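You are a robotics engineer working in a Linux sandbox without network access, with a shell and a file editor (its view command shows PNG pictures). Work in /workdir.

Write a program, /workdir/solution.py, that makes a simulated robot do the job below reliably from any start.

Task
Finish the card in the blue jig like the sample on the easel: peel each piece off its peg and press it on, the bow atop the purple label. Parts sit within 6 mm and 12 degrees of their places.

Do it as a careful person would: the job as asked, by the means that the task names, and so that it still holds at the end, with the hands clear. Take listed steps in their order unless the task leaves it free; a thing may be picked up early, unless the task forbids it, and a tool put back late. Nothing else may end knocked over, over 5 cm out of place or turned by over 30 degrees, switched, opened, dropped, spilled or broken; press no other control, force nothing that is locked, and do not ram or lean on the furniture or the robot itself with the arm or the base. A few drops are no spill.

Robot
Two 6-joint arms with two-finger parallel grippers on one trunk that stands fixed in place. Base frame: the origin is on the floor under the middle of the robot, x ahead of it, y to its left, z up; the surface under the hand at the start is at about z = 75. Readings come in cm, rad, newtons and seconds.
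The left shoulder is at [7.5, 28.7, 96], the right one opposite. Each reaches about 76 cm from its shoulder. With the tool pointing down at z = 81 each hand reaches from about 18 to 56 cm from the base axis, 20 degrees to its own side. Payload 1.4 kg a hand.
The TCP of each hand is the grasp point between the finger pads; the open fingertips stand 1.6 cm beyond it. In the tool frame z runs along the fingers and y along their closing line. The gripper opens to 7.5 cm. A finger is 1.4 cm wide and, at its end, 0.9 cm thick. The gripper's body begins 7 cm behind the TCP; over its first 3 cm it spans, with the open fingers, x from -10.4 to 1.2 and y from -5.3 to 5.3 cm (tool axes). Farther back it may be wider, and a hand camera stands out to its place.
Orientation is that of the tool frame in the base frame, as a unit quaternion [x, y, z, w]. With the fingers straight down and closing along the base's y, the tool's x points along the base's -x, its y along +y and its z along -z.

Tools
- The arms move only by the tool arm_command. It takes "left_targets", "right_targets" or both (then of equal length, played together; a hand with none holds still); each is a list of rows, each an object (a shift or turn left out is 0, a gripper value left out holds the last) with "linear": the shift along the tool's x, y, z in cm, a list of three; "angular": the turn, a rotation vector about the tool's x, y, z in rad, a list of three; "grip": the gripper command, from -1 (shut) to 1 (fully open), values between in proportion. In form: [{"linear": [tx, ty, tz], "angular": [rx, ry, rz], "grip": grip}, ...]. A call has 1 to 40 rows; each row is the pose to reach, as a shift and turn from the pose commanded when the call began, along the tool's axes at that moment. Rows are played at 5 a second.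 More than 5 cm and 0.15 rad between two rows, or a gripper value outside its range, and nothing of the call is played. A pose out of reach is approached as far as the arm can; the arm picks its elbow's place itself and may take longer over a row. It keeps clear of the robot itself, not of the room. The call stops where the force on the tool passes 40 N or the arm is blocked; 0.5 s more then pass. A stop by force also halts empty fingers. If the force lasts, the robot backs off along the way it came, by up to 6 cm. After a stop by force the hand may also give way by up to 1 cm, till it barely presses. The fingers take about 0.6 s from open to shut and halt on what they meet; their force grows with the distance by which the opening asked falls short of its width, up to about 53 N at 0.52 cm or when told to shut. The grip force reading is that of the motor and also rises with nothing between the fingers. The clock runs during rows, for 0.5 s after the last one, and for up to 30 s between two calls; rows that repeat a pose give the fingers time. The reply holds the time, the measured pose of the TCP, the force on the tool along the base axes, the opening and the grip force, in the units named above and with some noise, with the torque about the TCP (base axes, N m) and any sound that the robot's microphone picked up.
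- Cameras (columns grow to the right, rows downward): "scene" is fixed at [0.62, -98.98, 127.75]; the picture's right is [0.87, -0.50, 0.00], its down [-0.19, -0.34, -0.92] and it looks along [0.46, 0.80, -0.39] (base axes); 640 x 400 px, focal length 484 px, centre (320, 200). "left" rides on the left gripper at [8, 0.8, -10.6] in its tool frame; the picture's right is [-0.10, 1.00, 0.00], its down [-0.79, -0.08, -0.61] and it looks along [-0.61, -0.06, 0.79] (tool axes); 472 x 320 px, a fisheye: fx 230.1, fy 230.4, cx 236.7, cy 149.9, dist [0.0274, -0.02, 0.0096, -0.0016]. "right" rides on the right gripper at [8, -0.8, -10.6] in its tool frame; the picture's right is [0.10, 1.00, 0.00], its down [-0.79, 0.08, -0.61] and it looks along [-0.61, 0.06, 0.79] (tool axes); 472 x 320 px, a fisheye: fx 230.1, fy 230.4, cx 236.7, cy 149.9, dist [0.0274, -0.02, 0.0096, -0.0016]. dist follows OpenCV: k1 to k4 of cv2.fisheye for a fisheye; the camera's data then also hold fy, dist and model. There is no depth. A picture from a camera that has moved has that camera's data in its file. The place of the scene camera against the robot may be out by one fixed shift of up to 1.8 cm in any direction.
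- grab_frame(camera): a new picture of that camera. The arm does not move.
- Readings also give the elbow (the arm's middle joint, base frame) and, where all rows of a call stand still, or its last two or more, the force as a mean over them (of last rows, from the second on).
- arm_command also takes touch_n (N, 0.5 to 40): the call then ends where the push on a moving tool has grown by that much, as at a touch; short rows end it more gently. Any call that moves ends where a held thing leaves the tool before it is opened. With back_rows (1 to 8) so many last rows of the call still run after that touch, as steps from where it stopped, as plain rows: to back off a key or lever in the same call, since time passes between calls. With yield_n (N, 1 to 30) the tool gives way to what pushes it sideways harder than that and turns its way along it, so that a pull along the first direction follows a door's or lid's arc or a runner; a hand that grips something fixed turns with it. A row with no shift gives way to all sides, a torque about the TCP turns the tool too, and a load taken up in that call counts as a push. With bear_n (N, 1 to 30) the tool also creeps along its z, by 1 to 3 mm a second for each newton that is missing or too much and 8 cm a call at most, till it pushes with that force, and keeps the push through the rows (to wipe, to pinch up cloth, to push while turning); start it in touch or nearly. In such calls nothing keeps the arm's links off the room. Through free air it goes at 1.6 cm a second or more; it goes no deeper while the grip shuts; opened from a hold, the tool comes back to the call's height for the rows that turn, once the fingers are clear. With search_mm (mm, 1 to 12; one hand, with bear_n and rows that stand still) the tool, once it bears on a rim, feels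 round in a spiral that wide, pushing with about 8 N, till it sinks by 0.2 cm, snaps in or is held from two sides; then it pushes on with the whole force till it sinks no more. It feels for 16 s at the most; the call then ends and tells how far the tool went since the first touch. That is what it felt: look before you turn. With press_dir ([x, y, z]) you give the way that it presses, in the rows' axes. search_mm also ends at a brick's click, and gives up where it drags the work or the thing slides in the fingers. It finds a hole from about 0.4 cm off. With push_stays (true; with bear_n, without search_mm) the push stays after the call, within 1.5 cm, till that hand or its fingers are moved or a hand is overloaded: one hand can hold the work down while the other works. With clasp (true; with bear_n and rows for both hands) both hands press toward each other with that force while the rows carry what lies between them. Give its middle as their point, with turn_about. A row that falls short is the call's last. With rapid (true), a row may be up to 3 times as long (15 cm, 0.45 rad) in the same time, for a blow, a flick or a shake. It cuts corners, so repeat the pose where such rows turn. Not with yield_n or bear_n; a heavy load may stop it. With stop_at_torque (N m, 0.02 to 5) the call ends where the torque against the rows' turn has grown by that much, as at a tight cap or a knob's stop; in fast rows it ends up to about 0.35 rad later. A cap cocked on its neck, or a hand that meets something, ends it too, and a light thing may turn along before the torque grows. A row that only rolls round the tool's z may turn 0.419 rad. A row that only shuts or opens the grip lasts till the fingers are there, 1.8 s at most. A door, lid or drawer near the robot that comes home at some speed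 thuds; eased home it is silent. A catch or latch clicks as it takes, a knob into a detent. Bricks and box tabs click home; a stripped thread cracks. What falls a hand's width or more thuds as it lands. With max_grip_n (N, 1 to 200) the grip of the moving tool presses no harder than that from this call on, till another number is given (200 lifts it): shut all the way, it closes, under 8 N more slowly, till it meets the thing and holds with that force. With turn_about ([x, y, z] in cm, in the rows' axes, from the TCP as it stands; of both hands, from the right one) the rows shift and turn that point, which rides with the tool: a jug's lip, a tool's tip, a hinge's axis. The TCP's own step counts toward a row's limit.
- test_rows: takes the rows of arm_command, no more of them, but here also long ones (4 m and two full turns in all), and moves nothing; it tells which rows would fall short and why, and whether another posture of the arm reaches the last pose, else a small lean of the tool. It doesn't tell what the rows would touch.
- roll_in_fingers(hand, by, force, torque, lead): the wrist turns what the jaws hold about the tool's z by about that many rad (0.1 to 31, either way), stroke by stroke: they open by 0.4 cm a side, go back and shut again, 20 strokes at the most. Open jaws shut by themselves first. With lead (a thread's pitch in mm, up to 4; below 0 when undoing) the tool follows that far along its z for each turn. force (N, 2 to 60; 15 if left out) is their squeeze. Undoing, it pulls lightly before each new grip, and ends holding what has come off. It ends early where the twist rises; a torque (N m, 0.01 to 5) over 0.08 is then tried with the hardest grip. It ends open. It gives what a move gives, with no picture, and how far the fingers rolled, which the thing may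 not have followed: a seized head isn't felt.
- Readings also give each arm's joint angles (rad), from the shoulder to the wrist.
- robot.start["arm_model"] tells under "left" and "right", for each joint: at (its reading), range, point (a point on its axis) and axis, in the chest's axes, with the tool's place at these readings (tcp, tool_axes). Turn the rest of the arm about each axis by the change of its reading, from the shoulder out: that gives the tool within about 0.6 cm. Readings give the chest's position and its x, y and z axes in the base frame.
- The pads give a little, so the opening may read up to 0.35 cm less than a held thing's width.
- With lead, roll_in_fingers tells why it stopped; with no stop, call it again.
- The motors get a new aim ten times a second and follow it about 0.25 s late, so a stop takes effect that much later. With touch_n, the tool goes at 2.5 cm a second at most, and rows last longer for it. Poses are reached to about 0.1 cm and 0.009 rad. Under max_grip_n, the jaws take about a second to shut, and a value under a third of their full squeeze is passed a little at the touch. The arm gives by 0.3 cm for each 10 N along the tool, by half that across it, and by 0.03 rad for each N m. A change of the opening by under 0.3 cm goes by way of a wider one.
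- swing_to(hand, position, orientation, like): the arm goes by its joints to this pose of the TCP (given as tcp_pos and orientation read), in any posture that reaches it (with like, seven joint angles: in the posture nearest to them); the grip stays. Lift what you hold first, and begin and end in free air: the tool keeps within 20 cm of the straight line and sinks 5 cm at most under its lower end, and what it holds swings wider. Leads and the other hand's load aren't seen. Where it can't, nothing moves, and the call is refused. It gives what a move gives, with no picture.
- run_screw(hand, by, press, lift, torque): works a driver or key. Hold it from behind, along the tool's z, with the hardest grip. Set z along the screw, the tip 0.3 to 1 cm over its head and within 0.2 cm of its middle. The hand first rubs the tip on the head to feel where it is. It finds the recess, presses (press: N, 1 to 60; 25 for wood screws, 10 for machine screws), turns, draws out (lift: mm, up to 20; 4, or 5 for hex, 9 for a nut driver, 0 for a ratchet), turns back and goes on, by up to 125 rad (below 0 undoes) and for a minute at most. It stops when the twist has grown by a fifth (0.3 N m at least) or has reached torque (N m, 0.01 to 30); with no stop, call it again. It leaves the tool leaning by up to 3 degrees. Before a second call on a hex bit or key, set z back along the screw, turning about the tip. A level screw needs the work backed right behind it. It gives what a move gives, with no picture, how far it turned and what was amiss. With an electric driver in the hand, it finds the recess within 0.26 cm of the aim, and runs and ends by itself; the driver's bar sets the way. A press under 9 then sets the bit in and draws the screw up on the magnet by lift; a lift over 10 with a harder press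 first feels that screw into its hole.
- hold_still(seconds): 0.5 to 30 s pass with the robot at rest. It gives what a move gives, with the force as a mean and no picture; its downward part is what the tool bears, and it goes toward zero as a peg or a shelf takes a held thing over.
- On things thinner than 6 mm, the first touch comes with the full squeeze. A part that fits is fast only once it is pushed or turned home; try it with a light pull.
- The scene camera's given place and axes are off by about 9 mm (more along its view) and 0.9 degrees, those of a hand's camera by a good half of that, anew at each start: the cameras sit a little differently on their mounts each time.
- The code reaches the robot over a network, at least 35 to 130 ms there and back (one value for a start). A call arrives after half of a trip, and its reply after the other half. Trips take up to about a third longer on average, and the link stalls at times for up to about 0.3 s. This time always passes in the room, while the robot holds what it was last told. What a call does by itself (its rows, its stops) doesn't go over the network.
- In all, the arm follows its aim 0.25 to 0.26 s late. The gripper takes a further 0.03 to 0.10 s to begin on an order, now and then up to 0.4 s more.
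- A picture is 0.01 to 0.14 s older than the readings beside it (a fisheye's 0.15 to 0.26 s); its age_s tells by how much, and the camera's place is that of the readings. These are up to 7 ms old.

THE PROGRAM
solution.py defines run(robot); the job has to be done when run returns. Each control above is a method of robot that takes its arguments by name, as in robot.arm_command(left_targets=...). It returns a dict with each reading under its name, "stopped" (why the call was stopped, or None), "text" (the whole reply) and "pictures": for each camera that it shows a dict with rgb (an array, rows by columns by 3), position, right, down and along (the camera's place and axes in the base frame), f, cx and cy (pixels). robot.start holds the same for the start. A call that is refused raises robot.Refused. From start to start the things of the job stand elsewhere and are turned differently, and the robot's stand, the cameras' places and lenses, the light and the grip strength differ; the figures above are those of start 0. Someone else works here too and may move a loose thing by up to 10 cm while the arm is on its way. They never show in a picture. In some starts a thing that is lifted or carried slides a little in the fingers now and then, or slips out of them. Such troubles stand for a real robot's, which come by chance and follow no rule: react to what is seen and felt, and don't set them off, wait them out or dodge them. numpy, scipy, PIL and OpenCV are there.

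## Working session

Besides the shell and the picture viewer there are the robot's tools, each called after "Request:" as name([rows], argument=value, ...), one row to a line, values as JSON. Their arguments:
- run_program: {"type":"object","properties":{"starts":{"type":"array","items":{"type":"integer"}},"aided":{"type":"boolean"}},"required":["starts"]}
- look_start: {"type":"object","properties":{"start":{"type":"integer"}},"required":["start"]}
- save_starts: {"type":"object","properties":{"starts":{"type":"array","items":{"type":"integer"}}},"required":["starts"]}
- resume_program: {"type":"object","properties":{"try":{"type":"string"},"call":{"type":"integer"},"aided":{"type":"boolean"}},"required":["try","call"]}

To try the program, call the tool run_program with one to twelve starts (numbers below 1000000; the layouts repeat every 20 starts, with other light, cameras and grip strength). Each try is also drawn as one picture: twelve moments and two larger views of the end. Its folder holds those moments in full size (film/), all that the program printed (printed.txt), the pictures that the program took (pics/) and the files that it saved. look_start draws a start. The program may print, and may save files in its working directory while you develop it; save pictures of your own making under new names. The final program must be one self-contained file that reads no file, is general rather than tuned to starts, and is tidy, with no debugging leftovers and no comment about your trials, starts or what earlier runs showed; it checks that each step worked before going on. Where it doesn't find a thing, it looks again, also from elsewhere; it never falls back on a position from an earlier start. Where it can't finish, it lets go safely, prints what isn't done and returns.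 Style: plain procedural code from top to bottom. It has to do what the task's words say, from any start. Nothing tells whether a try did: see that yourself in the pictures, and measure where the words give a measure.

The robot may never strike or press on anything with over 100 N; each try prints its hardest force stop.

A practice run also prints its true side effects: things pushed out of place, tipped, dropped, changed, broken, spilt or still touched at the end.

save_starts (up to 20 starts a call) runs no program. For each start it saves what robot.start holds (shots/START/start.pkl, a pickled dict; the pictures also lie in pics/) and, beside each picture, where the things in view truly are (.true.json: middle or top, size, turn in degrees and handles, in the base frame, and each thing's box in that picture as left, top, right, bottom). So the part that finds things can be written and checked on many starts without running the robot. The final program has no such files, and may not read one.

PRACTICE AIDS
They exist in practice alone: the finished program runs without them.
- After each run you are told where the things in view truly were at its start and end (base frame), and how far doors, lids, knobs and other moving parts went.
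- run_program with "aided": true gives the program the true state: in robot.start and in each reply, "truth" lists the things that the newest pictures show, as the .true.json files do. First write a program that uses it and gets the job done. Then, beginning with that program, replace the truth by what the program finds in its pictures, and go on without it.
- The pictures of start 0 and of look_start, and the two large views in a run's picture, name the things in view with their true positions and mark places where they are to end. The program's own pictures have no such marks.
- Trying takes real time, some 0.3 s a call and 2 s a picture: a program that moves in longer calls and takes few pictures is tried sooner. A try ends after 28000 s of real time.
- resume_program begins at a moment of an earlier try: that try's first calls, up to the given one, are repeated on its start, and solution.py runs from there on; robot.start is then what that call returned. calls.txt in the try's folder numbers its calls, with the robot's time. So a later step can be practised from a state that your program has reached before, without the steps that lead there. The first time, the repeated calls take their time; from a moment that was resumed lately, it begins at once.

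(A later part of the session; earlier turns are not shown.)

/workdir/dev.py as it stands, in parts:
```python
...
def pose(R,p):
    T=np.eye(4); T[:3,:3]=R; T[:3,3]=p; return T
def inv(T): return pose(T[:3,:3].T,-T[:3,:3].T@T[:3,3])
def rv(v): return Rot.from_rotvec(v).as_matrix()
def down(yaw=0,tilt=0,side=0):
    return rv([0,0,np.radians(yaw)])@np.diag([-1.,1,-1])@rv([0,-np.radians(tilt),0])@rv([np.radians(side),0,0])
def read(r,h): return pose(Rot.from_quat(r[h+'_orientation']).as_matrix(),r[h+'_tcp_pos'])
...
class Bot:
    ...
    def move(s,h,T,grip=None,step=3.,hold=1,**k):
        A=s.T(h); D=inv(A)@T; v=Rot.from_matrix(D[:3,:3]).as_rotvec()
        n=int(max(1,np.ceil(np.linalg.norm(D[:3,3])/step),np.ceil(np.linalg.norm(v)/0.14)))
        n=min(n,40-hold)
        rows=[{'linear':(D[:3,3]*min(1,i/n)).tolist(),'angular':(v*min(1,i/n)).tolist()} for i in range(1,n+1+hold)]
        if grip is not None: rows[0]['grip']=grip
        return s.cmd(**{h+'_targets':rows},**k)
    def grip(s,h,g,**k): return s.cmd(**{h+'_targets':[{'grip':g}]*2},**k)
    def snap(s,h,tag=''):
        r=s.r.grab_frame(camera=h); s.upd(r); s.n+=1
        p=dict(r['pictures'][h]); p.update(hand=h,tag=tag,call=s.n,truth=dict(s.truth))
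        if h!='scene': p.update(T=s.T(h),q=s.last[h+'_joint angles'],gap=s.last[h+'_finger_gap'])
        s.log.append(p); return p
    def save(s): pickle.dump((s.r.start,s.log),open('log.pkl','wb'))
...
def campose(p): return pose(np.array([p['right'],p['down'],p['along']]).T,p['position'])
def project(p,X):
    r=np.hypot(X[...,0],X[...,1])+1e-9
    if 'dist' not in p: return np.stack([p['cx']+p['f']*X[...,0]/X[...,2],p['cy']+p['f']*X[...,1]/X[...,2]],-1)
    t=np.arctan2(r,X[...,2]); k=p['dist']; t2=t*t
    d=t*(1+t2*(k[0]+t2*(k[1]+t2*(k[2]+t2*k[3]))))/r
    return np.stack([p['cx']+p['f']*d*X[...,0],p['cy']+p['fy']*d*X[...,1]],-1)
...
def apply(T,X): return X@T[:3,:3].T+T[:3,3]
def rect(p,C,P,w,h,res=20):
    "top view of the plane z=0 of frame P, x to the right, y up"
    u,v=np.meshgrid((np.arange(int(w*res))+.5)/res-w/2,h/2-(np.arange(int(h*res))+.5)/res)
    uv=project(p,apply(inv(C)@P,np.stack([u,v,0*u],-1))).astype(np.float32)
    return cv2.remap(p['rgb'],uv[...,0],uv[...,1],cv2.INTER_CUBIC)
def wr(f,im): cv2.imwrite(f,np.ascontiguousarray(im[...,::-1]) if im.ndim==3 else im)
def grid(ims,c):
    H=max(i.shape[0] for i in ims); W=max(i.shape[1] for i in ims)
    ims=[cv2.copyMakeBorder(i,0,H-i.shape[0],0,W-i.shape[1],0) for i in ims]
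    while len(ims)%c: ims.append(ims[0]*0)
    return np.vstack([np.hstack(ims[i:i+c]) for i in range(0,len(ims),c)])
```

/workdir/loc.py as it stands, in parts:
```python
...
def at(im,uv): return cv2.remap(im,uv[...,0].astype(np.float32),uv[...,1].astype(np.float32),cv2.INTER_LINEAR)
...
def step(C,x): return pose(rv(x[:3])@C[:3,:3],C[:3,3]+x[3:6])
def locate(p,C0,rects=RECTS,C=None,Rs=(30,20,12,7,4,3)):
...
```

View /workdir/v/a.png

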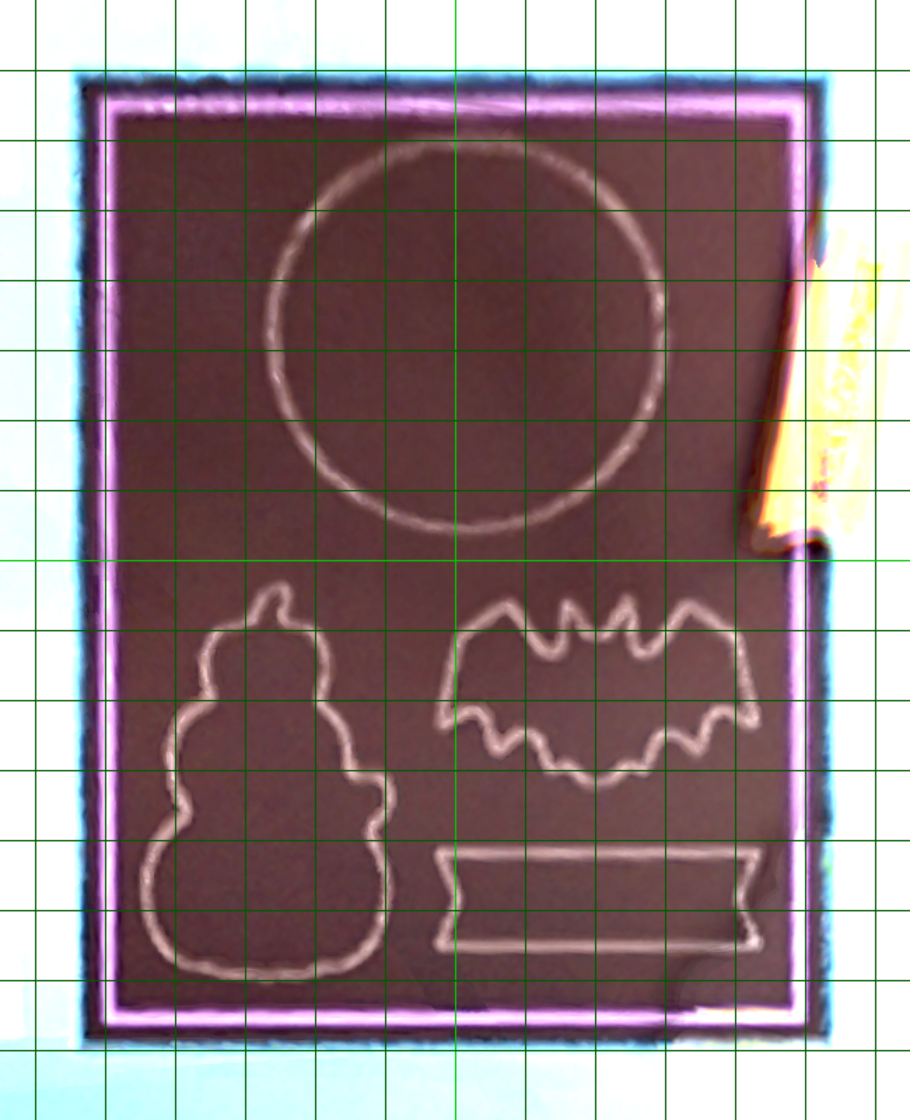

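```bash
cd /workdir; cat >> loc.py <<'E'
import json
def shot(s,h):
    d=pickle.load(open(f'shots/{s}/start.pkl','rb')); p=dict(d['pictures'][h]); tr={}
    for c in ['scene','left','right']:
        for t in json.load(open(f'shots/{s}/pics/000_{c}.true.json'))['things']: tr[t['name']]=t
    p.update(hand=h,T=read(d,h),gap=d[h+'_finger_gap'],truth=tr,q=d[h+'_joint angles'])
    c=np.array(tr['bare black card']['centre']); c[2]=75; p['W']=pose(np.eye(3),c); p['C0']=inv(p['W'])@campose(p)
    return p
E
python3 - <<'E'
from loc import *
P=pose(rv([0,0,-np.pi/2]),[0,0,.8]); ims=[]; S=[]
for s in range(20):
    p=shot(s,'left'); p['C'],M,e=locate(p,p['C0']); S.append(p)
    Tc=inv(p['T'])@campose(p); A=p['C']@inv(Tc); B=p['C0']@inv(Tc)
    r=shot(s,'right'); r['C'],M2,e2=locate(r,r['C0']); Tc=inv(r['T'])@campose(r); A2=r['C']@inv(Tc); B2=r['C0']@inv(Tc)
    print(s,len(e),np.round(np.median(abs(e)),2),np.round(A[:3,3]-B[:3,3],1),np.round(np.degrees(Rot.from_matrix(A[:3,:3]@B[:3,:3].T).as_rotvec()),1),'|',len(e2),np.round(np.median(abs(e2)),2),np.round(A2[:3,3]-B2[:3,3],1),np.round(np.degrees(Rot.from_matrix(A2[:3,:3]@B2[:3,:3].T).as_rotvec()),1))
    im=rect(p,p['C'],P,12,15,18).astype(float); im=np.clip((im-np.median(im)*.6)*130/np.median(im),0,255).astype(np.uint8)
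    f=lambda x,y:(int(108+18*x),int(135-18*y))
    for x,y,w,h in [(.16,3.19,5.9,5.9),(-2.66,-3.16,3.8,5.9),(2.04,-1.89,4.8,2.8),(2.04,-4.84,5,1.6)]: cv2.rectangle(im,f(x-w/2,y-h/2),f(x+w/2,y+h/2),(0,255,0),1)
    ims.append(im)
pickle.dump(S,open('shots.pkl','wb'))
wr('v/a.png',grid(ims,7))
E
```

```text
0 357 0.21 [-0.8 -1.   0.1] [-2.8 -2.2 -1. ] | 305 0.23 [ 0.4 -0.6 -1.5] [-0.8 -0.3  2. ]
1 377 0.18 [ 0.4  0.1 -0.4] [-2.1 -0.8  0.4] | 362 0.19 [-0.7 -0.1 -0.3] [ 0.7 -2.3  1.8]
2 338 0.15 [ 0.6  0.3 -0.7] [ 0.  -1.3  4.6] | 273 0.21 [ 0.7  1.5 -1.2] [1.  1.3 2.4]
3 357 0.24 [0.1 0.5 0.1] [-1.   0.2  1.8] | 431 0.19 [-0.3 -0.3 -0.2] [-0.4 -0.3  0.6]
4 412 0.21 [-0.6  0.2  0.2] [-1.   0.7  1.3] | 384 0.16 [-0.4  0.3 -0.2] [-0.5 -0.1  0.3]
5 360 0.22 [ 0.3  0.5 -0.3] [1.7 0.5 2.6] | 408 0.22 [ 0.1  0.1 -0.9] [-1.1 -0.4 -1.5]
6 435 0.24 [ 0.3 -0.3 -1. ] [-1.1  0.5  2. ] | 412 0.16 [ 1.2  0.4 -1.4] [-0.8 -1.7  1.5]
7 398 0.2 [ 0.1 -0.4 -0.3] [-1.  -0.   0.5] | 185 0.1 [ 0.8  0.4 -1.4] [-0.1 -1.4 -1.3]
8 332 0.22 [ 0.7 -0.  -0.9] [ 4.  -1.4 -5.1] | 296 0.26 [ 0.9  0.6 -0.8] [ 1.4  0.2 -3.1]
9 353 0.16 [ 0.1 -0.7  0.2] [-0.1 -3.7 -2.4] | 438 0.23 [-0.1 -0.1 -0.2] [-3.8  0.2 -0.4]
10 319 0.18 [-0.1  0.2 -0.2] [ 1.8 -1.2  1.8] | 378 0.21 [ 0.1 -0.  -0.6] [0.1 1.2 1.2]
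11 308 0.31 [ 0.7  0.9 -0.9] [ 4.7  0.3 -3.3] | 342 0.34 [ 1.2  1.1 -0.4] [ 3.7 -0.2  2. ]
12 368 0.22 [-0.3 -0.5 -0. ] [-0.6 -5.8 -1.5] | 378 0.21 [ 0.4  1.1 -1.8] [ 2.2  0.3 -0.2]
13 400 0.23 [ 0.1 -0.  -0.3] [ 1.2  1.1 -1.6] | 403 0.3 [0.1 0.3 0.1] [-0.1 -0.3 -1. ]
14 366 0.17 [ 1.2  0.1 -0.9] [ 3.1 -2.3 -2.6] | 339 0.22 [-0.1  0.8 -0.3] [ 0.2 -1.7 -0.2]
15 384 0.24 [ 0.5 -0.4 -1.3] [-0.   0.8  3.4] | 366 0.26 [-0.3  0.6 -0.8] [ 0.6 -2.4  1.6]
16 322 0.35 [-0.2  0.2 -0.3] [0.7 0.4 2.6] | 382 0.22 [ 0.2  0.8 -0.7] [ 1.5 -3.1 -1. ]
17 367 0.17 [-0.7  0.2 -0.7] [ 0.9 -0.6  1.9] | 356 0.23 [ 0.1  0.  -0.5] [-3.3  0.   7.2]
18 413 0.26 [-0.4 -0.5 -0.6] [-2.9 -3.4  1.1] | 415 0.24 [ 1.   0.4 -1.5] [-2.3 -0.1  0.3]
19 297 0.17 [-0.4 -0.5 -0.2] [-1.5 -0.4 -0.1] | 354 0.18 [-0.5 -0.2  0.1] [ 1.4  4.2 -2.6]
```

View /workdir/v/a.png

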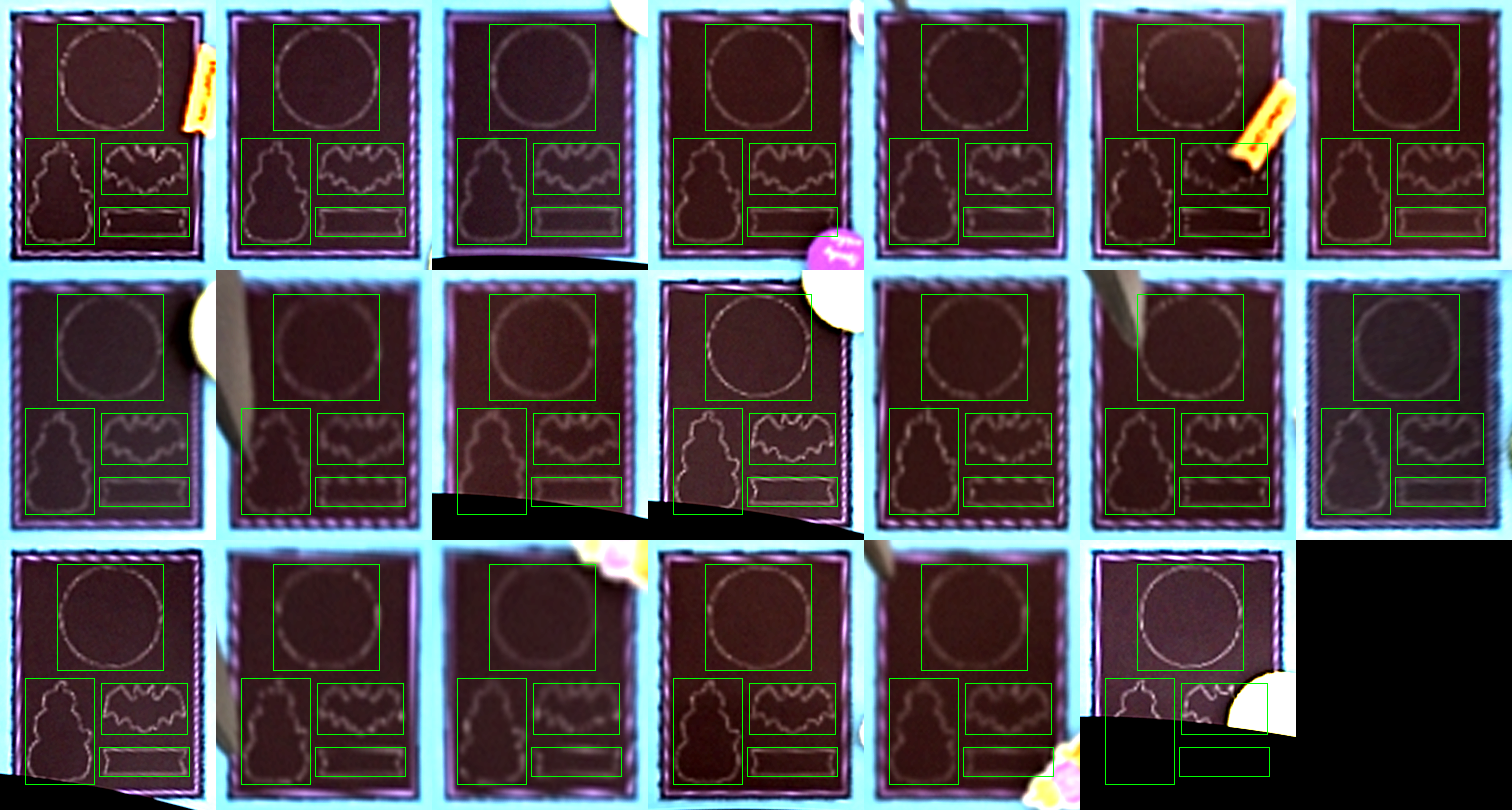

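```bash
cd /workdir; python3 - <<'E'
from loc import *
S=pickle.load(open('shots.pkl','rb'))
p=S[7]
X=np.array([[5.4,-7,0],[-5.4,-7,0],[-5.4,7,0],[5.4,7,0]]); uv=np.array([[243.2,30.6],[322.6,31],[346.6,125.2],[247.2,128]])
def easel(p):
    t=p['truth']['sample easel']; c=np.array(p['truth']['bare black card']['centre']); c[2]=75
    return pose(rv([0,0,np.radians(t['yaw'])]),np.array(t['centre'])-c)
E0=easel(p)@pose(rv([1.,0,0]),[0,0,0])
x=least_squares(lambda x:(project(p,apply(inv(p['C'])@E0@pose(rv(x[:3]),x[3:]),X))-uv).ravel(),np.zeros(6)).x
L=inv(easel(p))@E0@pose(rv(x[:3]),x[3:]); print(np.round(L,2), np.degrees(Rot.from_matrix(L[:3,:3]).as_rotvec()))
np.save('easelL.npy',L)
R=[['card','white',-5.4,5.4,-7,7,0,0]]
ims=[]
for s,p in enumerate(S):
    E=easel(p)@L; C0=inv(E)@p['C']
    try: C,M,e=locate(p,C0,R,Rs=(8,6,4,3))
    except Exception as ex: C=C0
    im=rect(p,C,pose(np.eye(3),[0,0,.4]),12,15,18)
    f=lambda x,y:(int(108+18*x),int(135-18*y))
    for x,y,w,h in [(.16,3.19,5.9,5.9),(-2.66,-3.16,3.8,5.9),(2.04,-1.89,4.8,2.8),(2.04,-4.84,5,1.6)]: cv2.rectangle(im,f(x-w/2,y-h/2),f(x+w/2,y+h/2),(0,255,0),1)
    ims.append(im)
wr('v/a.png',grid(ims,7))
E
```

```text
[[ 1.   -0.    0.01 -0.01]
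 [ 0.01  0.58 -0.82 -1.32]
 [-0.    0.82  0.58 -1.22]
 [ 0.    0.    0.    1.  ]] [54.74099452  0.21410052  0.29253418]
```

View /workdir/v/a.png

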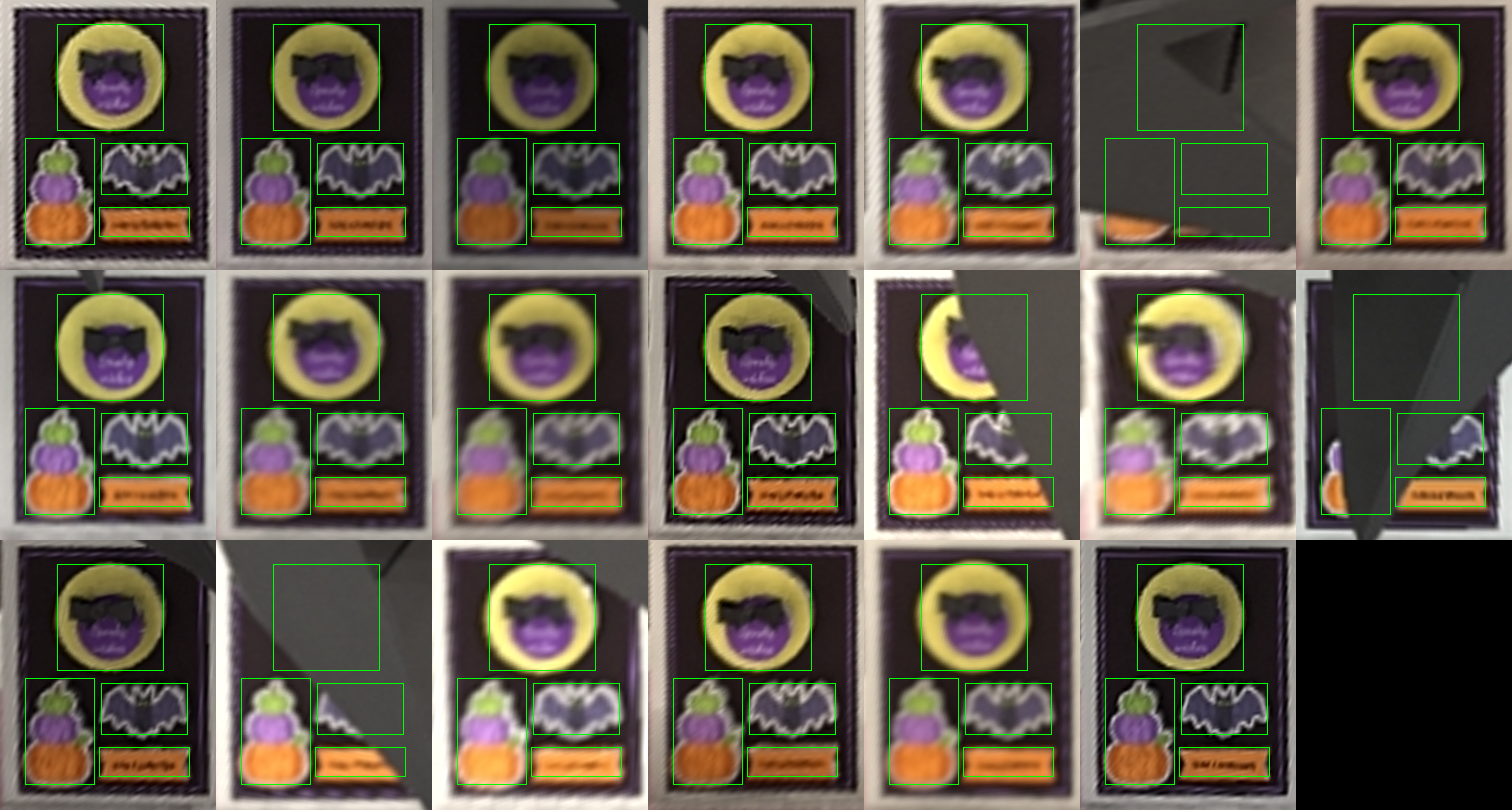

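```bash
cd /workdir; python3 - <<'E'
from loc import *
S=pickle.load(open('shots.pkl','rb'))
ims=[]
for s,h in [(0,'left'),(10,'left'),(14,'left'),(19,'left'),(0,'right'),(7,'right')]:
    p=shot(s,h); Ct=inv(inv(p['T'])@campose(p)); k=5
    im=cv2.resize(p['rgb'],None,fx=k,fy=k,interpolation=cv2.INTER_CUBIC)
    im=(255*(im/255.)**.6).astype(np.uint8)
    for sg in (-1,1):
        for z in (1.6,0,-2,-4):
            for x in (0,.7):
                u=project(p,apply(Ct,np.array([[x,sg*3.75,z]])))[0]; cv2.circle(im,tuple(((u+.5)*k).astype(int).tolist()),2,(255,0,0) if x else (0,255,0),-1)
    ims.append(np.hstack([im[100*k:230*k,140*k:195*k],im[100*k:230*k,285*k:335*k]]))
wr('v/a.png',grid(ims,3))
E
```

```text
(no output)
```

View /workdir/v/a.png

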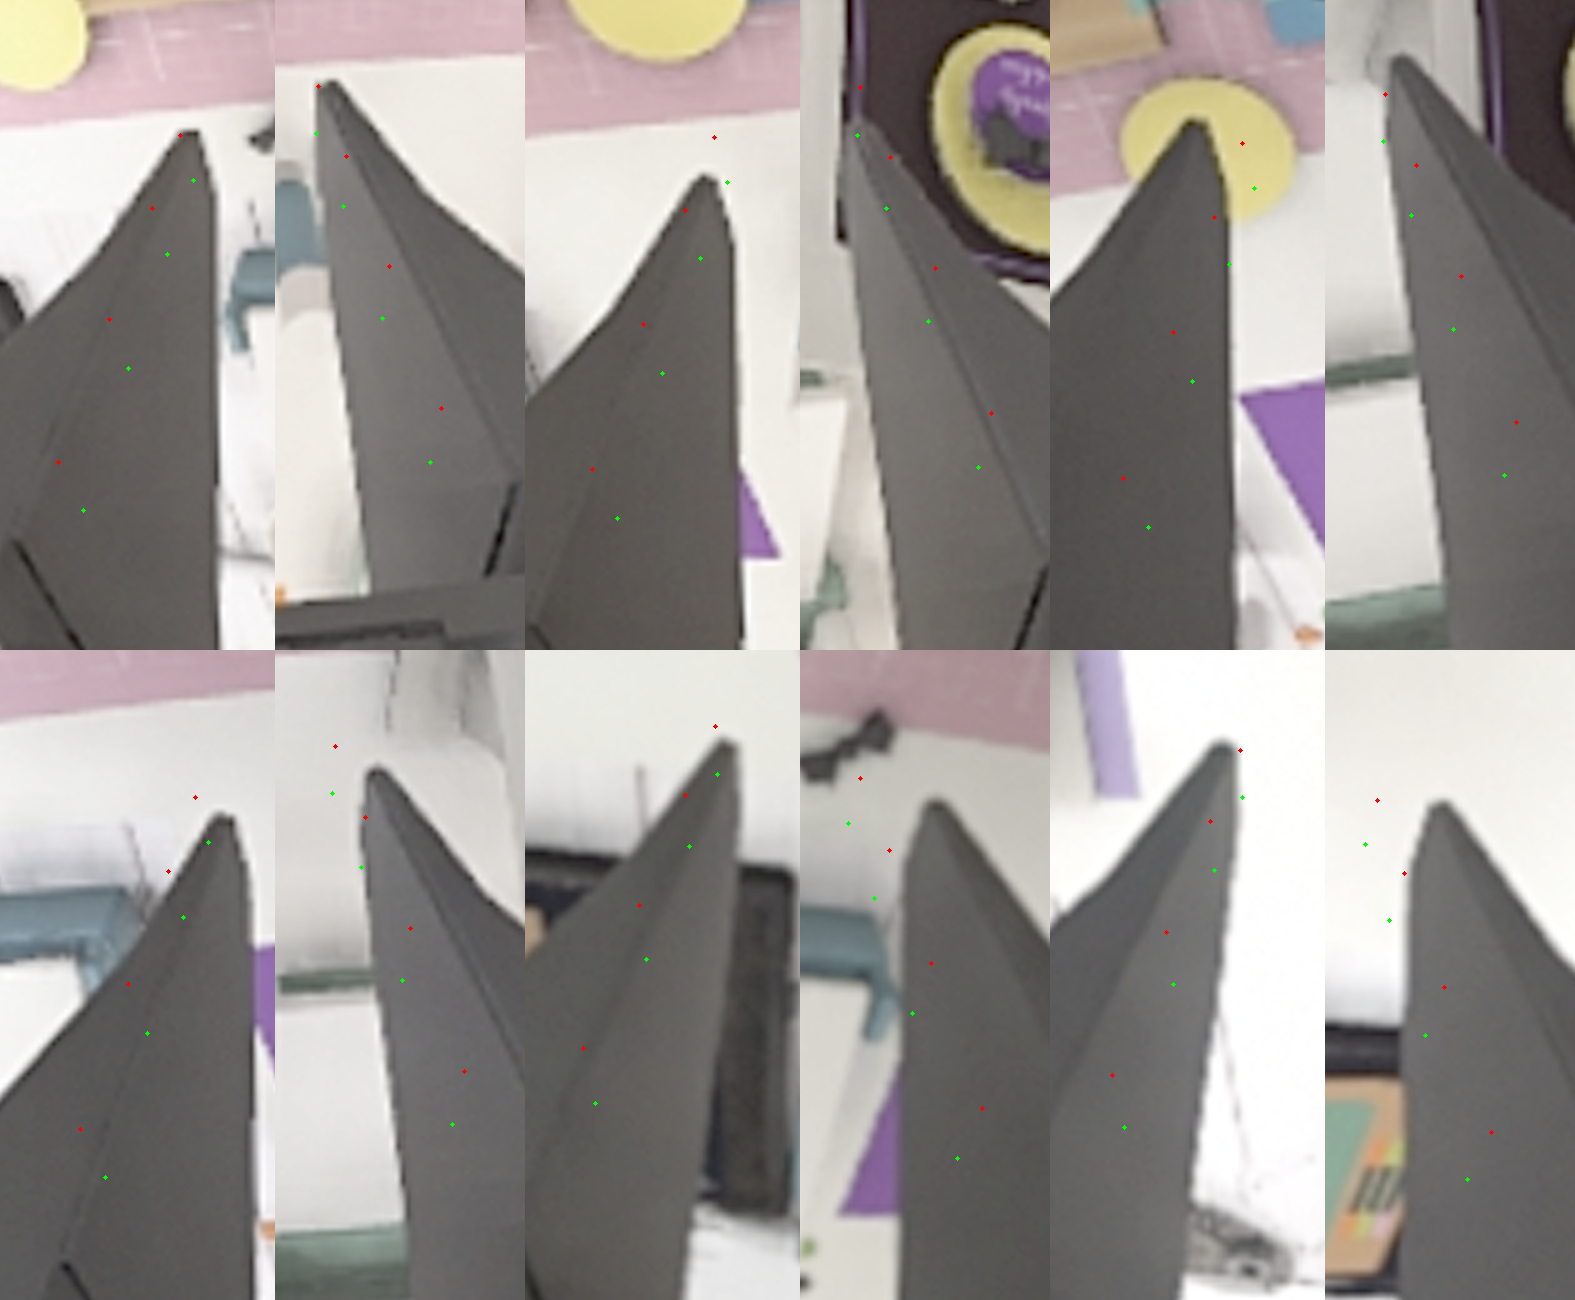

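```bash
cd /workdir; python3 - <<'E'
from loc import *
# mean darkness of the fingers, mapped on the inner plane (y=gap/2) and the front plane (x=0.65)
A=[];B=[]
x,z=np.meshgrid(np.arange(-8,2,.025),np.arange(-6,3,.025)); y,z2=np.meshgrid(np.arange(-2,5,.025),np.arange(-6,3,.025))
for s in range(20):
  for h in ['left','right']:
    p=shot(s,h); Ct=inv(inv(p['T'])@campose(p)); g=(cv2.GaussianBlur(p['rgb'].max(2),(0,0),.6)>135).astype(np.float32)
    for sg in (-1,1):
        A.append(at(g,project(p,apply(Ct,np.stack([x,0*x+sg*3.75,z],-1)))))
        B.append(at(g,project(p,apply(Ct,np.stack([0*y+.65,sg*(3.75+y),z2],-1)))))
a=np.mean(A,0); b=np.mean(B,0)
def show(a,x0):
    im=cv2.cvtColor((a*255).astype(np.uint8),cv2.COLOR_GRAY2RGB); im[np.abs(a-.42)<.03]=(255,0,0)
    for i in range(0,im.shape[1],40): im[:,i]=(0,255,0) if i==-x0*40 else (0,120,0)
    for i in range(0,im.shape[0],40): im[i]=(0,255,0) if i==240 else (0,120,0)
    return im
wr('v/a.png',cv2.resize(np.hstack([show(a,-8),show(b,-2)]),None,fx=2,fy=2))
E
```

```text
(no output)
```

View /workdir/v/a.png

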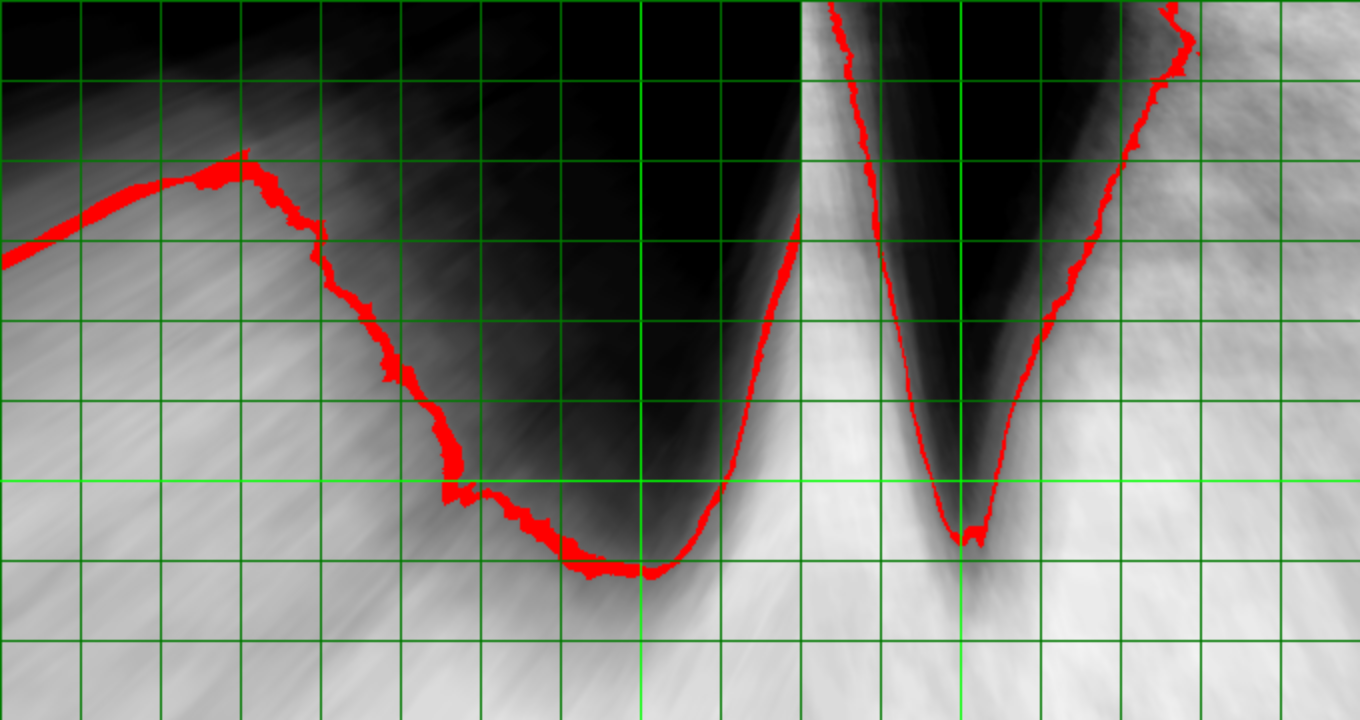

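```bash
cd /workdir; cat > fing.py <<'E'
from loc import *
FING=np.array([[-4.0,0,-2.9],[-2.2,0,-.5],[-.6,0,1.55],[.5,0,1.6],[.5,.22,1.6],[.65,.75,-1.2],[.65,2.4,-4.8]])
NS=[10,10,6,2,12,12]
def fpts(F,gap):
    X=[];D=[]
    for sg in(-1,1):
        for i,n in enumerate(NS):
            for t in (np.arange(n)+.5)/n:
                a=F[i]+t*(F[i+1]-F[i]); X.append([a[0],sg*(gap/2+a[1]),a[2]]); d=F[i+1]-F[i]; D.append([sg*d[0],d[1],sg*d[2]])
    return np.array(X),np.array(D)
def fmeas(p,g,Tc,F,R):
    X,D=fpts(F,p['gap']); uv=project(p,apply(inv(Tc),X)); tn=project(p,apply(inv(Tc),X+.01*D))-uv
    nn=np.c_[tn[:,1],-tn[:,0]]; nn/=np.linalg.norm(nn,axis=1)[:,None]
    s=np.arange(-R-3,R+3.1,.5); f=at(g,uv[:,None]+s[None,:,None]*nn[:,None])
    sc=(f[:,8:-4]-f[:,4:-8])*(f[:,:-12]<105)*(f[:,12:]>f[:,:-12]+45)*np.exp(-s[6:-6]**2/(2*R*R))
    k=sc.argmax(1); i=np.arange(len(X)); good=sc[i,k]>10
    w=(f[i[:,None],k[:,None]+np.arange(13)]-f[i,k][:,None])/(f[i,k+12]-f[i,k]+1e-6)[:,None]
    off=s[k]+.5*(12.5-np.clip(w,0,1).sum(1))
    return good,uv+off[:,None]*nn,nn
def fres(p,Tc,F,M): 
    good,uv,nn=M; return ((project(p,apply(inv(Tc),fpts(F,p['gap'])[0]))-uv)*nn).sum(1)[good]
def rob(e,c): return np.sign(e)*np.sqrt(np.log1p((e/c)**2))
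def fcal(p,g,Tc0,F=None):
    F=FING if F is None else F
    x=np.zeros(6)
    for R in (18,12,7,4,3):
        M=fmeas(p,g,step(Tc0,x),F,R)
        x=least_squares(lambda x:np.r_[rob(fres(p,step(Tc0,x),F,M),R/5),x[:3]/.004,x[3:]/.2],x,max_nfev=10).x
    return x,M
def mount(p):
    return inv(p['T'])@campose(p)
E
python3 - <<'E'
from fing import *
P=[shot(s,h) for s in range(20) for h in ['left','right']]
nom={h:np.mean([mount(p) for p in P if p['hand']==h],0) for h in ['left','right']}; print(nom)
print(np.std([mount(p)[:3,3] for p in P if p['hand']=='left'],0))
F=FING.copy()
idx=[(0,0),(1,0),(2,0),(3,0),(4,1),(5,1),(5,2),(6,1),(5,0),(6,0)]
def setF(v):
    G=F.copy()
    for (i,j),d in zip(idx,v): G[i,j]+=d
    G[4,0]=G[3,0]; return G
for it in range(5):
    for p in P:
        p['g']=p['rgb'].astype(np.float32).mean(2); p['x'],p['M']=fcal(p,p['g'],nom[p['hand']],F)
    def res(x):
        G=setF(x[:10]); o=[]
        for i,p in enumerate(P):
            y=x[10+6*i:16+6*i]; o+=[rob(fres(p,step(nom[p['hand']],y),G,p['M']),.8),y[:3]/.004,y[3:]/.2]
        return np.concatenate(o+[x[:10]/.3,x[10:].reshape(-1,6).mean(0)*[1e4,1e4,1e4,100,100,100]])
    x=least_squares(res,np.r_[np.zeros(10),np.concatenate([p['x'] for p in P])],max_nfev=4,x_scale='jac').x
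    F=setF(x[:10]); X=x[10:].reshape(-1,6)
    print(np.round(F,2).tolist(),np.round(X.mean(0),3),np.round(X.std(0),3))
print([ (len(fres(p,step(nom[p['hand']],p['x']),F,p['M'])),round(float(np.median(abs(fres(p,step(nom[p['hand']],p['x']),F,p['M'])))),2)) for p in P])
ims=[]
for i in (0,20,28,1,15,38):
    p=P[i];k=4; im=cv2.resize(p['rgb'],None,fx=k,fy=k,interpolation=cv2.INTER_CUBIC)
    for u in project(p,apply(inv(step(nom[p['hand']],p['x'])),fpts(F,7.5)[0])): cv2.circle(im,tuple(((u+.5)*k).astype(int).tolist()),2,(255,0,0),-1)
    ims.append(np.hstack([im[100*k:230*k,130*k:195*k],im[100*k:230*k,285*k:345*k]]))
wr('v/a.png',grid(ims,3))
E
```

```text
{'left': array([[-9.71211582e-02, -7.87457763e-01, -6.08690685e-01,
         7.93955745e+00],
       [ 9.95252360e-01, -7.67536560e-02, -5.95345836e-02,
         7.87341489e-01],
       [ 1.49938578e-04, -6.11585544e-01,  7.91170160e-01,
        -1.06261451e+01],
       [ 0.00000000e+00,  0.00000000e+00,  0.00000000e+00,
         1.00000000e+00]]), 'right': array([[ 9.78497420e-02, -7.86616844e-01, -6.09647133e-01,
         7.88736328e+00],
       [ 9.95212738e-01,  7.74768306e-02,  5.97458622e-02,
        -8.00628855e-01],
       [ 2.38526306e-04, -6.12578756e-01,  7.90426319e-01,
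        -1.06708361e+01],
       [ 0.00000000e+00,  0.00000000e+00,  0.00000000e+00,
         1.00000000e+00]])}
[0.07129004 0.08250344 0.08975921]
[[-3.58, 0.0, -2.9], [-2.08, 0.0, -0.5], [-0.43, 0.0, 1.55], [0.6, 0.0, 1.6], [0.6, 0.29, 1.6], [0.87, 0.6, -1.45], [0.9, 1.96, -4.8]] [-0.     0.     0.    -0.001 -0.021  0.077] [0.004 0.003 0.003 0.418 0.271 0.528]
[[-3.59, 0.0, -2.9], [-2.09, 0.0, -0.5], [-0.41, 0.0, 1.55], [0.6, 0.0, 1.6], [0.6, 0.3, 1.6], [0.88, 0.61, -1.46], [0.92, 1.96, -4.8]] [-0.     0.     0.    -0.    -0.022  0.073] [0.004 0.003 0.003 0.418 0.272 0.532]
[[-3.59, 0.0, -2.9], [-2.09, 0.0, -0.5], [-0.4, 0.0, 1.55], [0.6, 0.0, 1.6], [0.6, 0.3, 1.6], [0.88, 0.61, -1.46], [0.92, 1.96, -4.8]] [-0.     0.     0.     0.    -0.022  0.072] [0.004 0.003 0.003 0.418 0.273 0.532]
[[-3.59, 0.0, -2.9], [-2.09, 0.0, -0.5], [-0.4, 0.0, 1.55], [0.6, 0.0, 1.6], [0.6, 0.3, 1.6], [0.88, 0.61, -1.46], [0.92, 1.96, -4.8]] [-0.     0.     0.    -0.    -0.022  0.072] [0.004 0.003 0.003 0.418 0.273 0.532]
[[-3.59, 0.0, -2.9], [-2.09, 0.0, -0.5], [-0.4, 0.0, 1.55], [0.6, 0.0, 1.6], [0.6, 0.3, 1.6], [0.88, 0.61, -1.47], [0.92, 1.96, -4.8]] [-0.     0.     0.     0.    -0.022  0.072] [0.004 0.003 0.003 0.418 0.273 0.532]
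[(95, 0.17), (77, 0.18), (95, 0.14), (79, 0.26), (97, 0.15), (99, 0.17), (97, 0.16), (87, 0.2), (97, 0.12), (84, 0.2), (103, 0.17), (94, 0.13), (101, 0.13), (89, 0.18), (85, 0.16), (96, 0.16), (88, 0.09), (97, 0.12), (95, 0.15), (85, 0.17), (85, 0.17), (87, 0.14), (99, 0.18), (99, 0.11), (81, 0.14), (99, 0.15), (31, 1.23), (95, 0.14), (93, 0.17), (88, 0.15), (87, 0.14), (97, 0.14), (86, 0.16), (100, 0.16), (96, 0.17), (92, 0.25), (93, 0.14), (96, 0.12), (98, 0.14), (85, 0.15)]
```

View /workdir/v/a.png

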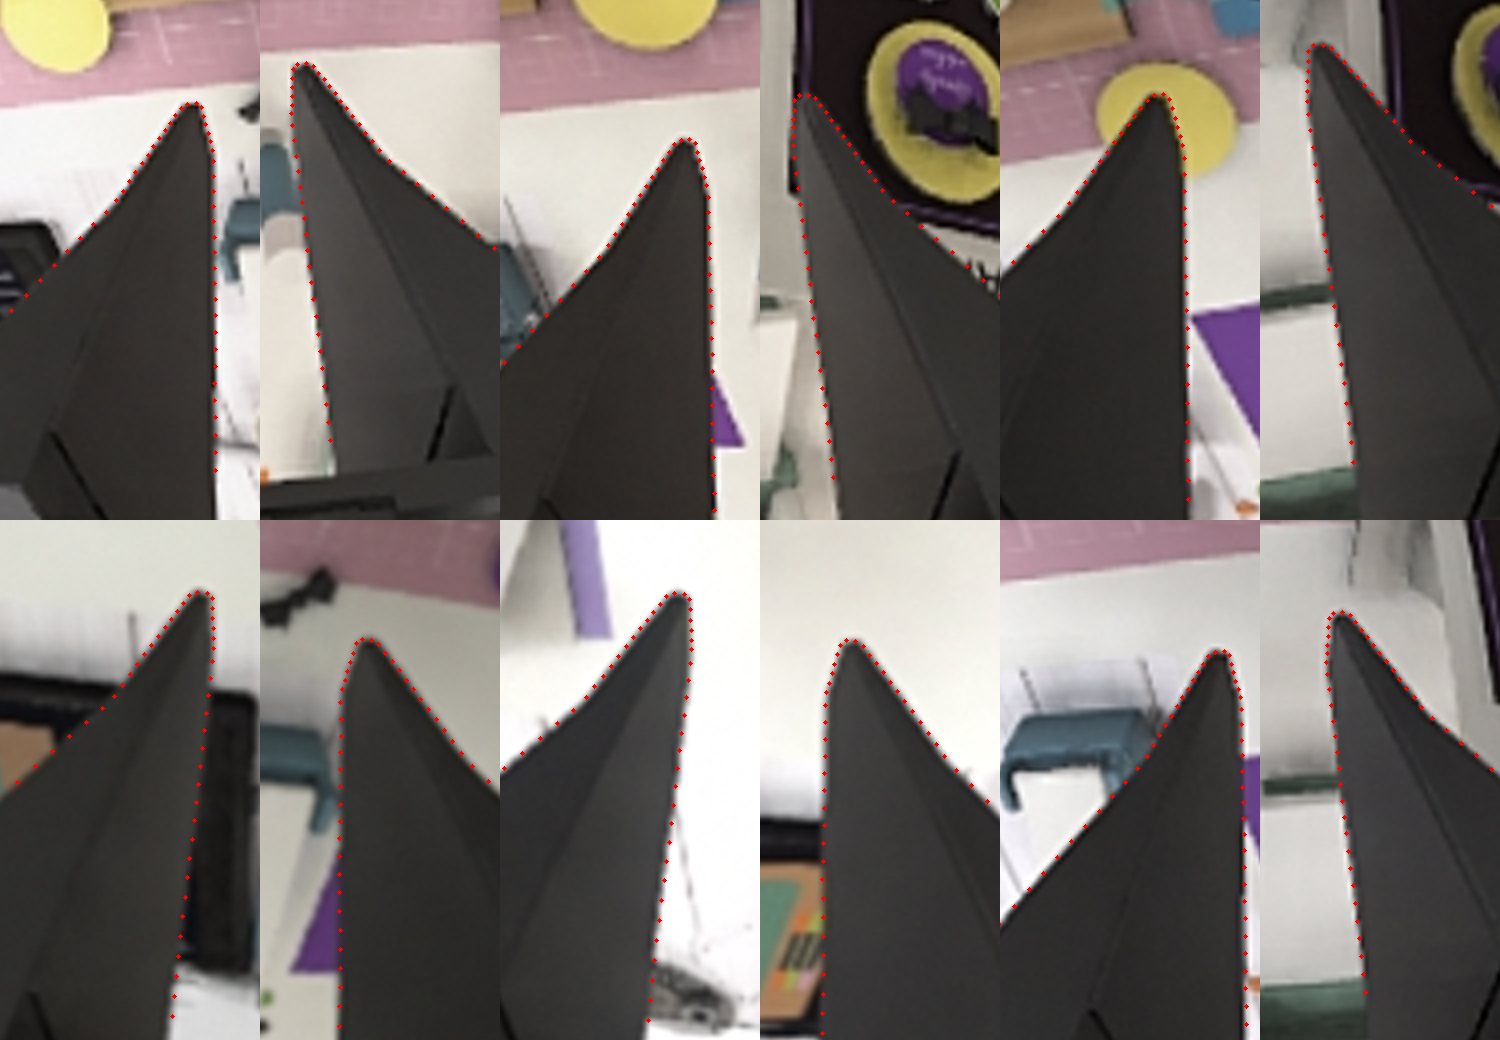

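```bash
cd /workdir; sed -i "s/^FING=.*/FING=np.array([[-3.59,0,-2.9],[-2.09,0,-.5],[-.4,0,1.55],[.6,0,1.6],[.6,.3,1.6],[.88,.61,-1.46],[.92,1.96,-4.8]])/" fing.py; cat > vb.py <<'E'
from fing import *
import builtins
def say(*a):
    with open('log.txt','a') as f: builtins.print(*a,file=f)
def nominal(h):
    s=1 if h=='left' else -1
    R=Rot.from_matrix(np.array([[-.0975*s,-.787,-.609],[.9952,-.077*s,-.0596*s],[0,-.612,.791]])).as_matrix()
    return pose(R,[7.93,.8*s,-10.63])
class VB(Bot):
    def __init__(s,robot):
        super().__init__(robot); c=np.array(s.truth['bare black card']['centre']); c[2]=75; s.W=pose(np.eye(3),c)
        s.Tc={}; s.dR={}; s.dp={}
        for h in ('left','right'):
            p=dict(robot.start['pictures'][h]); p['gap']=7.5
            x,M=fcal(p,p['rgb'].astype(np.float32).mean(2),nominal(h)); s.Tc[h]=step(nominal(h),x); say(h,'mount',np.round(x,3))
            s.dR[h]=np.eye(3); s.dp[h]=np.zeros(3)
    def true(s,h):
        T=s.T(h); return inv(s.W)@pose(s.dR[h]@T[:3,:3],T[:3,3]+s.dp[h])
    def tip(s,h): return apply(s.true(h),np.array([0,0,1.6]))
    def see(s,h,tag=''):
        p=s.snap(h,tag); C0=s.true(h)@s.Tc[h]; C,M,e=locate(p,C0); p['C']=C; p['Tc']=s.Tc[h]; A=s.W@C@inv(s.Tc[h]); T=s.T(h)
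        s.dR[h]=A[:3,:3]@T[:3,:3].T; s.dp[h]=A[:3,3]-T[:3,3]
        say('see',s.n,tag,len(e),np.round(np.median(abs(e)),2),'dp',np.round(s.dp[h],2),'dR',np.round(np.degrees(Rot.from_matrix(s.dR[h]).as_rotvec()),1),'tip',np.round(s.tip(h),2))
        return p
    def go(s,h,R,tip,**k):
        A=s.W@pose(R,np.array(tip)-R[:,2]*1.6); return s.move(h,pose(s.dR[h].T@A[:3,:3],A[:3,3]-s.dp[h]),**k)
    def st(s,h,tag=''):
        r=s.last; say(tag,r['t'],'tip',np.round(s.tip(h),2),'F',r[h+'_contact_force'],r.get(h+'_mean force',''),'gap',r[h+'_finger_gap'],r[h+'_gripper_force'],r['stopped'] or '',[l for l in r['text'].split('\n') if not l.startswith(('left_','right_','t:','chest','left joints','right joints'))])
    def piece(s,n):
        t=s.truth[n]; return np.array(t['centre'])-s.W[:3,3],t['yaw']
    def pt(s,n):
        t=s.truth[n]; say('   truth',n,np.round(np.array(t['centre'])-s.W[:3,3],2),t['yaw'],t['tilt'])
E
cat > solution.py <<'E'
import sys; sys.path.insert(0,'/workdir')
from vb import *
def run(robot):
    b=VB(robot); h='left'
    b.move('right',pose(down(0),[28,-30,97]))
    b.see(h)
    for yaw,tilt,tip in [(14,30,[7,16.5,14]),(35,25,[6,14,13]),(0,15,[5,18,16]),(14,45,[7,16.5,13])]:
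        b.go(h,down(yaw,tilt),tip,hold=2); b.see(h,'sample')
    b.go(h,down(0),[0,5,14]); 
    # touch test on the board
    b.go(h,down(-30),[0,-15,8]); b.see(h); b.go(h,down(-30),[0,-15,2],grip=-.5,hold=2); b.see(h)
    for z in np.arange(1.2,-.5,-.2):
        T=b.T(h); b.cmd(left_targets=[{'linear':[0,0,.2]}]*3); b.st(h,'step')
        if abs(z-.4)<.01 or abs(z+.4)<.01: b.snap(h)
    b.cmd(left_targets=[{'linear':[0,0,-3]}]*2); b.see(h)
    b.cmd(left_targets=[{'linear':[0,0,z]} for z in (1,2,3,4)],touch_n=4); b.st(h,'touch4')
    b.cmd(left_targets=[{'linear':[0,0,-3]}]*2)
    n='round label sticker'; c,yaw=b.piece(n); R=down(-20)
    b.go(h,R,[c[0],c[1],6],grip=.4); b.see(h); b.go(h,R,[c[0],c[1],1.5],hold=2); b.see(h)
    b.go(h,R,[c[0],c[1],0.05],step=1,hold=2); b.st(h,'down'); b.see(h)
    b.grip(h,-1,max_grip_n=15); b.st(h,'shut'); b.see(h); b.pt(n)
    b.cmd(left_targets=[{'linear':[0,0,-z]} for z in (.3,.6,1,2,3,3)]); b.st(h,'lift'); b.see(h); b.pt(n)
    b.go(h,R,[c[0],c[1],-.5],step=1,hold=3); b.st(h,'press'); b.see(h); b.pt(n)
    b.grip(h,.4); b.cmd(left_targets=[{'linear':[0,0,-z]} for z in (.3,.6,1,2,3,3)]); b.st(h,'up'); b.see(h); b.pt(n)
    b.go(h,R,[c[0],c[1],0.05],step=1,hold=2); b.grip(h,-1); b.st(h,'shut')
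    b.cmd(left_targets=[{'linear':[0,0,-z]} for z in (.3,.6,1,2,4,4)]); b.st(h,'lift'); b.see(h); b.pt(n)
    R=down(0); b.go(h,R,[3,0,4]); b.see(h); b.go(h,R,[3,0,.9],step=1,hold=2); b.st(h,'on card'); b.see(h); b.pt(n)
    b.grip(h,.4); b.cmd(left_targets=[{'linear':[0,0,-z]} for z in (.3,.6,1,2,3,3)]); b.st(h,'up'); b.see(h); b.pt(n)
    c,yaw=b.piece(n)
    b.go(h,R,[c[0],c[1],.85],step=1,hold=2); b.grip(h,-1); b.st(h,'shut')
    b.cmd(left_targets=[{'linear':[0,0,-z]} for z in (.3,.6,1,2,3,3)]); b.st(h,'lift'); b.see(h); b.pt(n)
    b.save()
E
```

```text
(no output)
```

Request:
run_program(starts=[0], aided=true)

```text
start 0: the program ran to its end; ended at 78 s after 60 calls; force stops 0; side effects: none; picture: runs/005_start0/film.png
truly, at the start (base frame, cm): moon sticker middle [34.2, -12.7, 75.8], turned -134.0 degrees; round label sticker middle [37.0, 6.2, 75.2], turned -177.0 degrees; pumpkin sticker middle [23.4, -18.6, 75.2], turned -50.0 degrees; bat sticker middle [25.8, -5.7, 75.8], turned 173.0 degrees; banner sticker middle [28.9, 10.4, 76.0], turned -11.0 degrees; ribbon bow middle [40.5, -3.1, 75.4], turned 134.0 degrees; bare black card middle [26.5, 16.0, 75.7], turned -90.0 degrees; glue stick cap middle [45.0, 14.5, 82.8], turned 90.0 degrees; punch lever middle [52.8, -3.5, 80.4], turned to -0.0 degrees (shut 0.0, open 17.0); circle punch middle [53.0, -3.5, 77.3], turned 90.0 degrees; glue stick middle [45.0, 14.5, 79.0], turned 90.0 degrees; sample easel middle [39.2, 34.0, 82.5], turned -76.0 degrees; tablet middle [56.5, -32.4, 75.8], turned 90.0 degrees; purple card strip middle [57.0, 5.5, 75.0], turned 93.0 degrees; burnisher middle [63.0, -17.1, 75.2], turned 90.0 degrees; button dish middle [65.5, -6.0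, 76.2], turned 90.0 degrees
truly, at the end (base frame, cm): moon sticker middle [34.2, -12.7, 75.8], turned -134.0 degrees; round label sticker middle [36.9, 6.0, 75.2], turned -177.0 degrees; pumpkin sticker middle [23.4, -18.6, 75.2], turned -50.0 degrees; bat sticker middle [25.8, -5.7, 75.8], turned 173.0 degrees; banner sticker middle [28.9, 10.4, 76.0], turned -11.0 degrees; ribbon bow middle [40.5, -3.1, 75.4], turned 134.0 degrees; glue stick middle [45.0, 14.5, 79.0], turned 90.0 degrees; glue stick cap middle [45.0, 14.5, 82.8], turned 90.0 degrees; bare black card middle [26.5, 16.0, 75.7], turned -90.0 degrees; circle punch middle [53.0, -3.5, 77.3], turned 90.0 degrees; punch lever middle [52.8, -3.5, 80.4], turned to -0.0 degrees (shut 0.0, open 17.0); purple card strip middle [57.0, 5.5, 75.0], turned 93.0 degrees; sample easel middle [39.2, 34.0, 82.5], turned -76.0 degrees; tablet power key middle [53.0, -18.7, 75.8], slid to -0.0 (shut 0.0, open 0.2); button dish middle [65.5, -6.0, 76.2], turned 90.0 degrees; burnisher middle [63.0, -17.1, 75.2], turned 90.0 degrees
truly, parts that move: punch lever turns from 0 (shut) to 17 (open) degrees: -0 at the start, -0 to -0 on the way, -0 at the end; press crank turns from 0 (shut) to 1440 (open) degrees: 0 at the start, 0 to 0 on the way, 0 at the end; tablet power key slides from 0 (shut) to 2 (open) mm: -0 at the start, -0 to -0 on the way, -0 at the end; steel roller turns from -10 (shut) to 1100 (open) degrees: 0 at the start, 0 to 0 on the way, 0 at the end
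  stopped: stopped in row 4 (left hand): the force on the tool changed by as much as was asked; the commanded pose now lies on the row's line, as far along as the tool got
```

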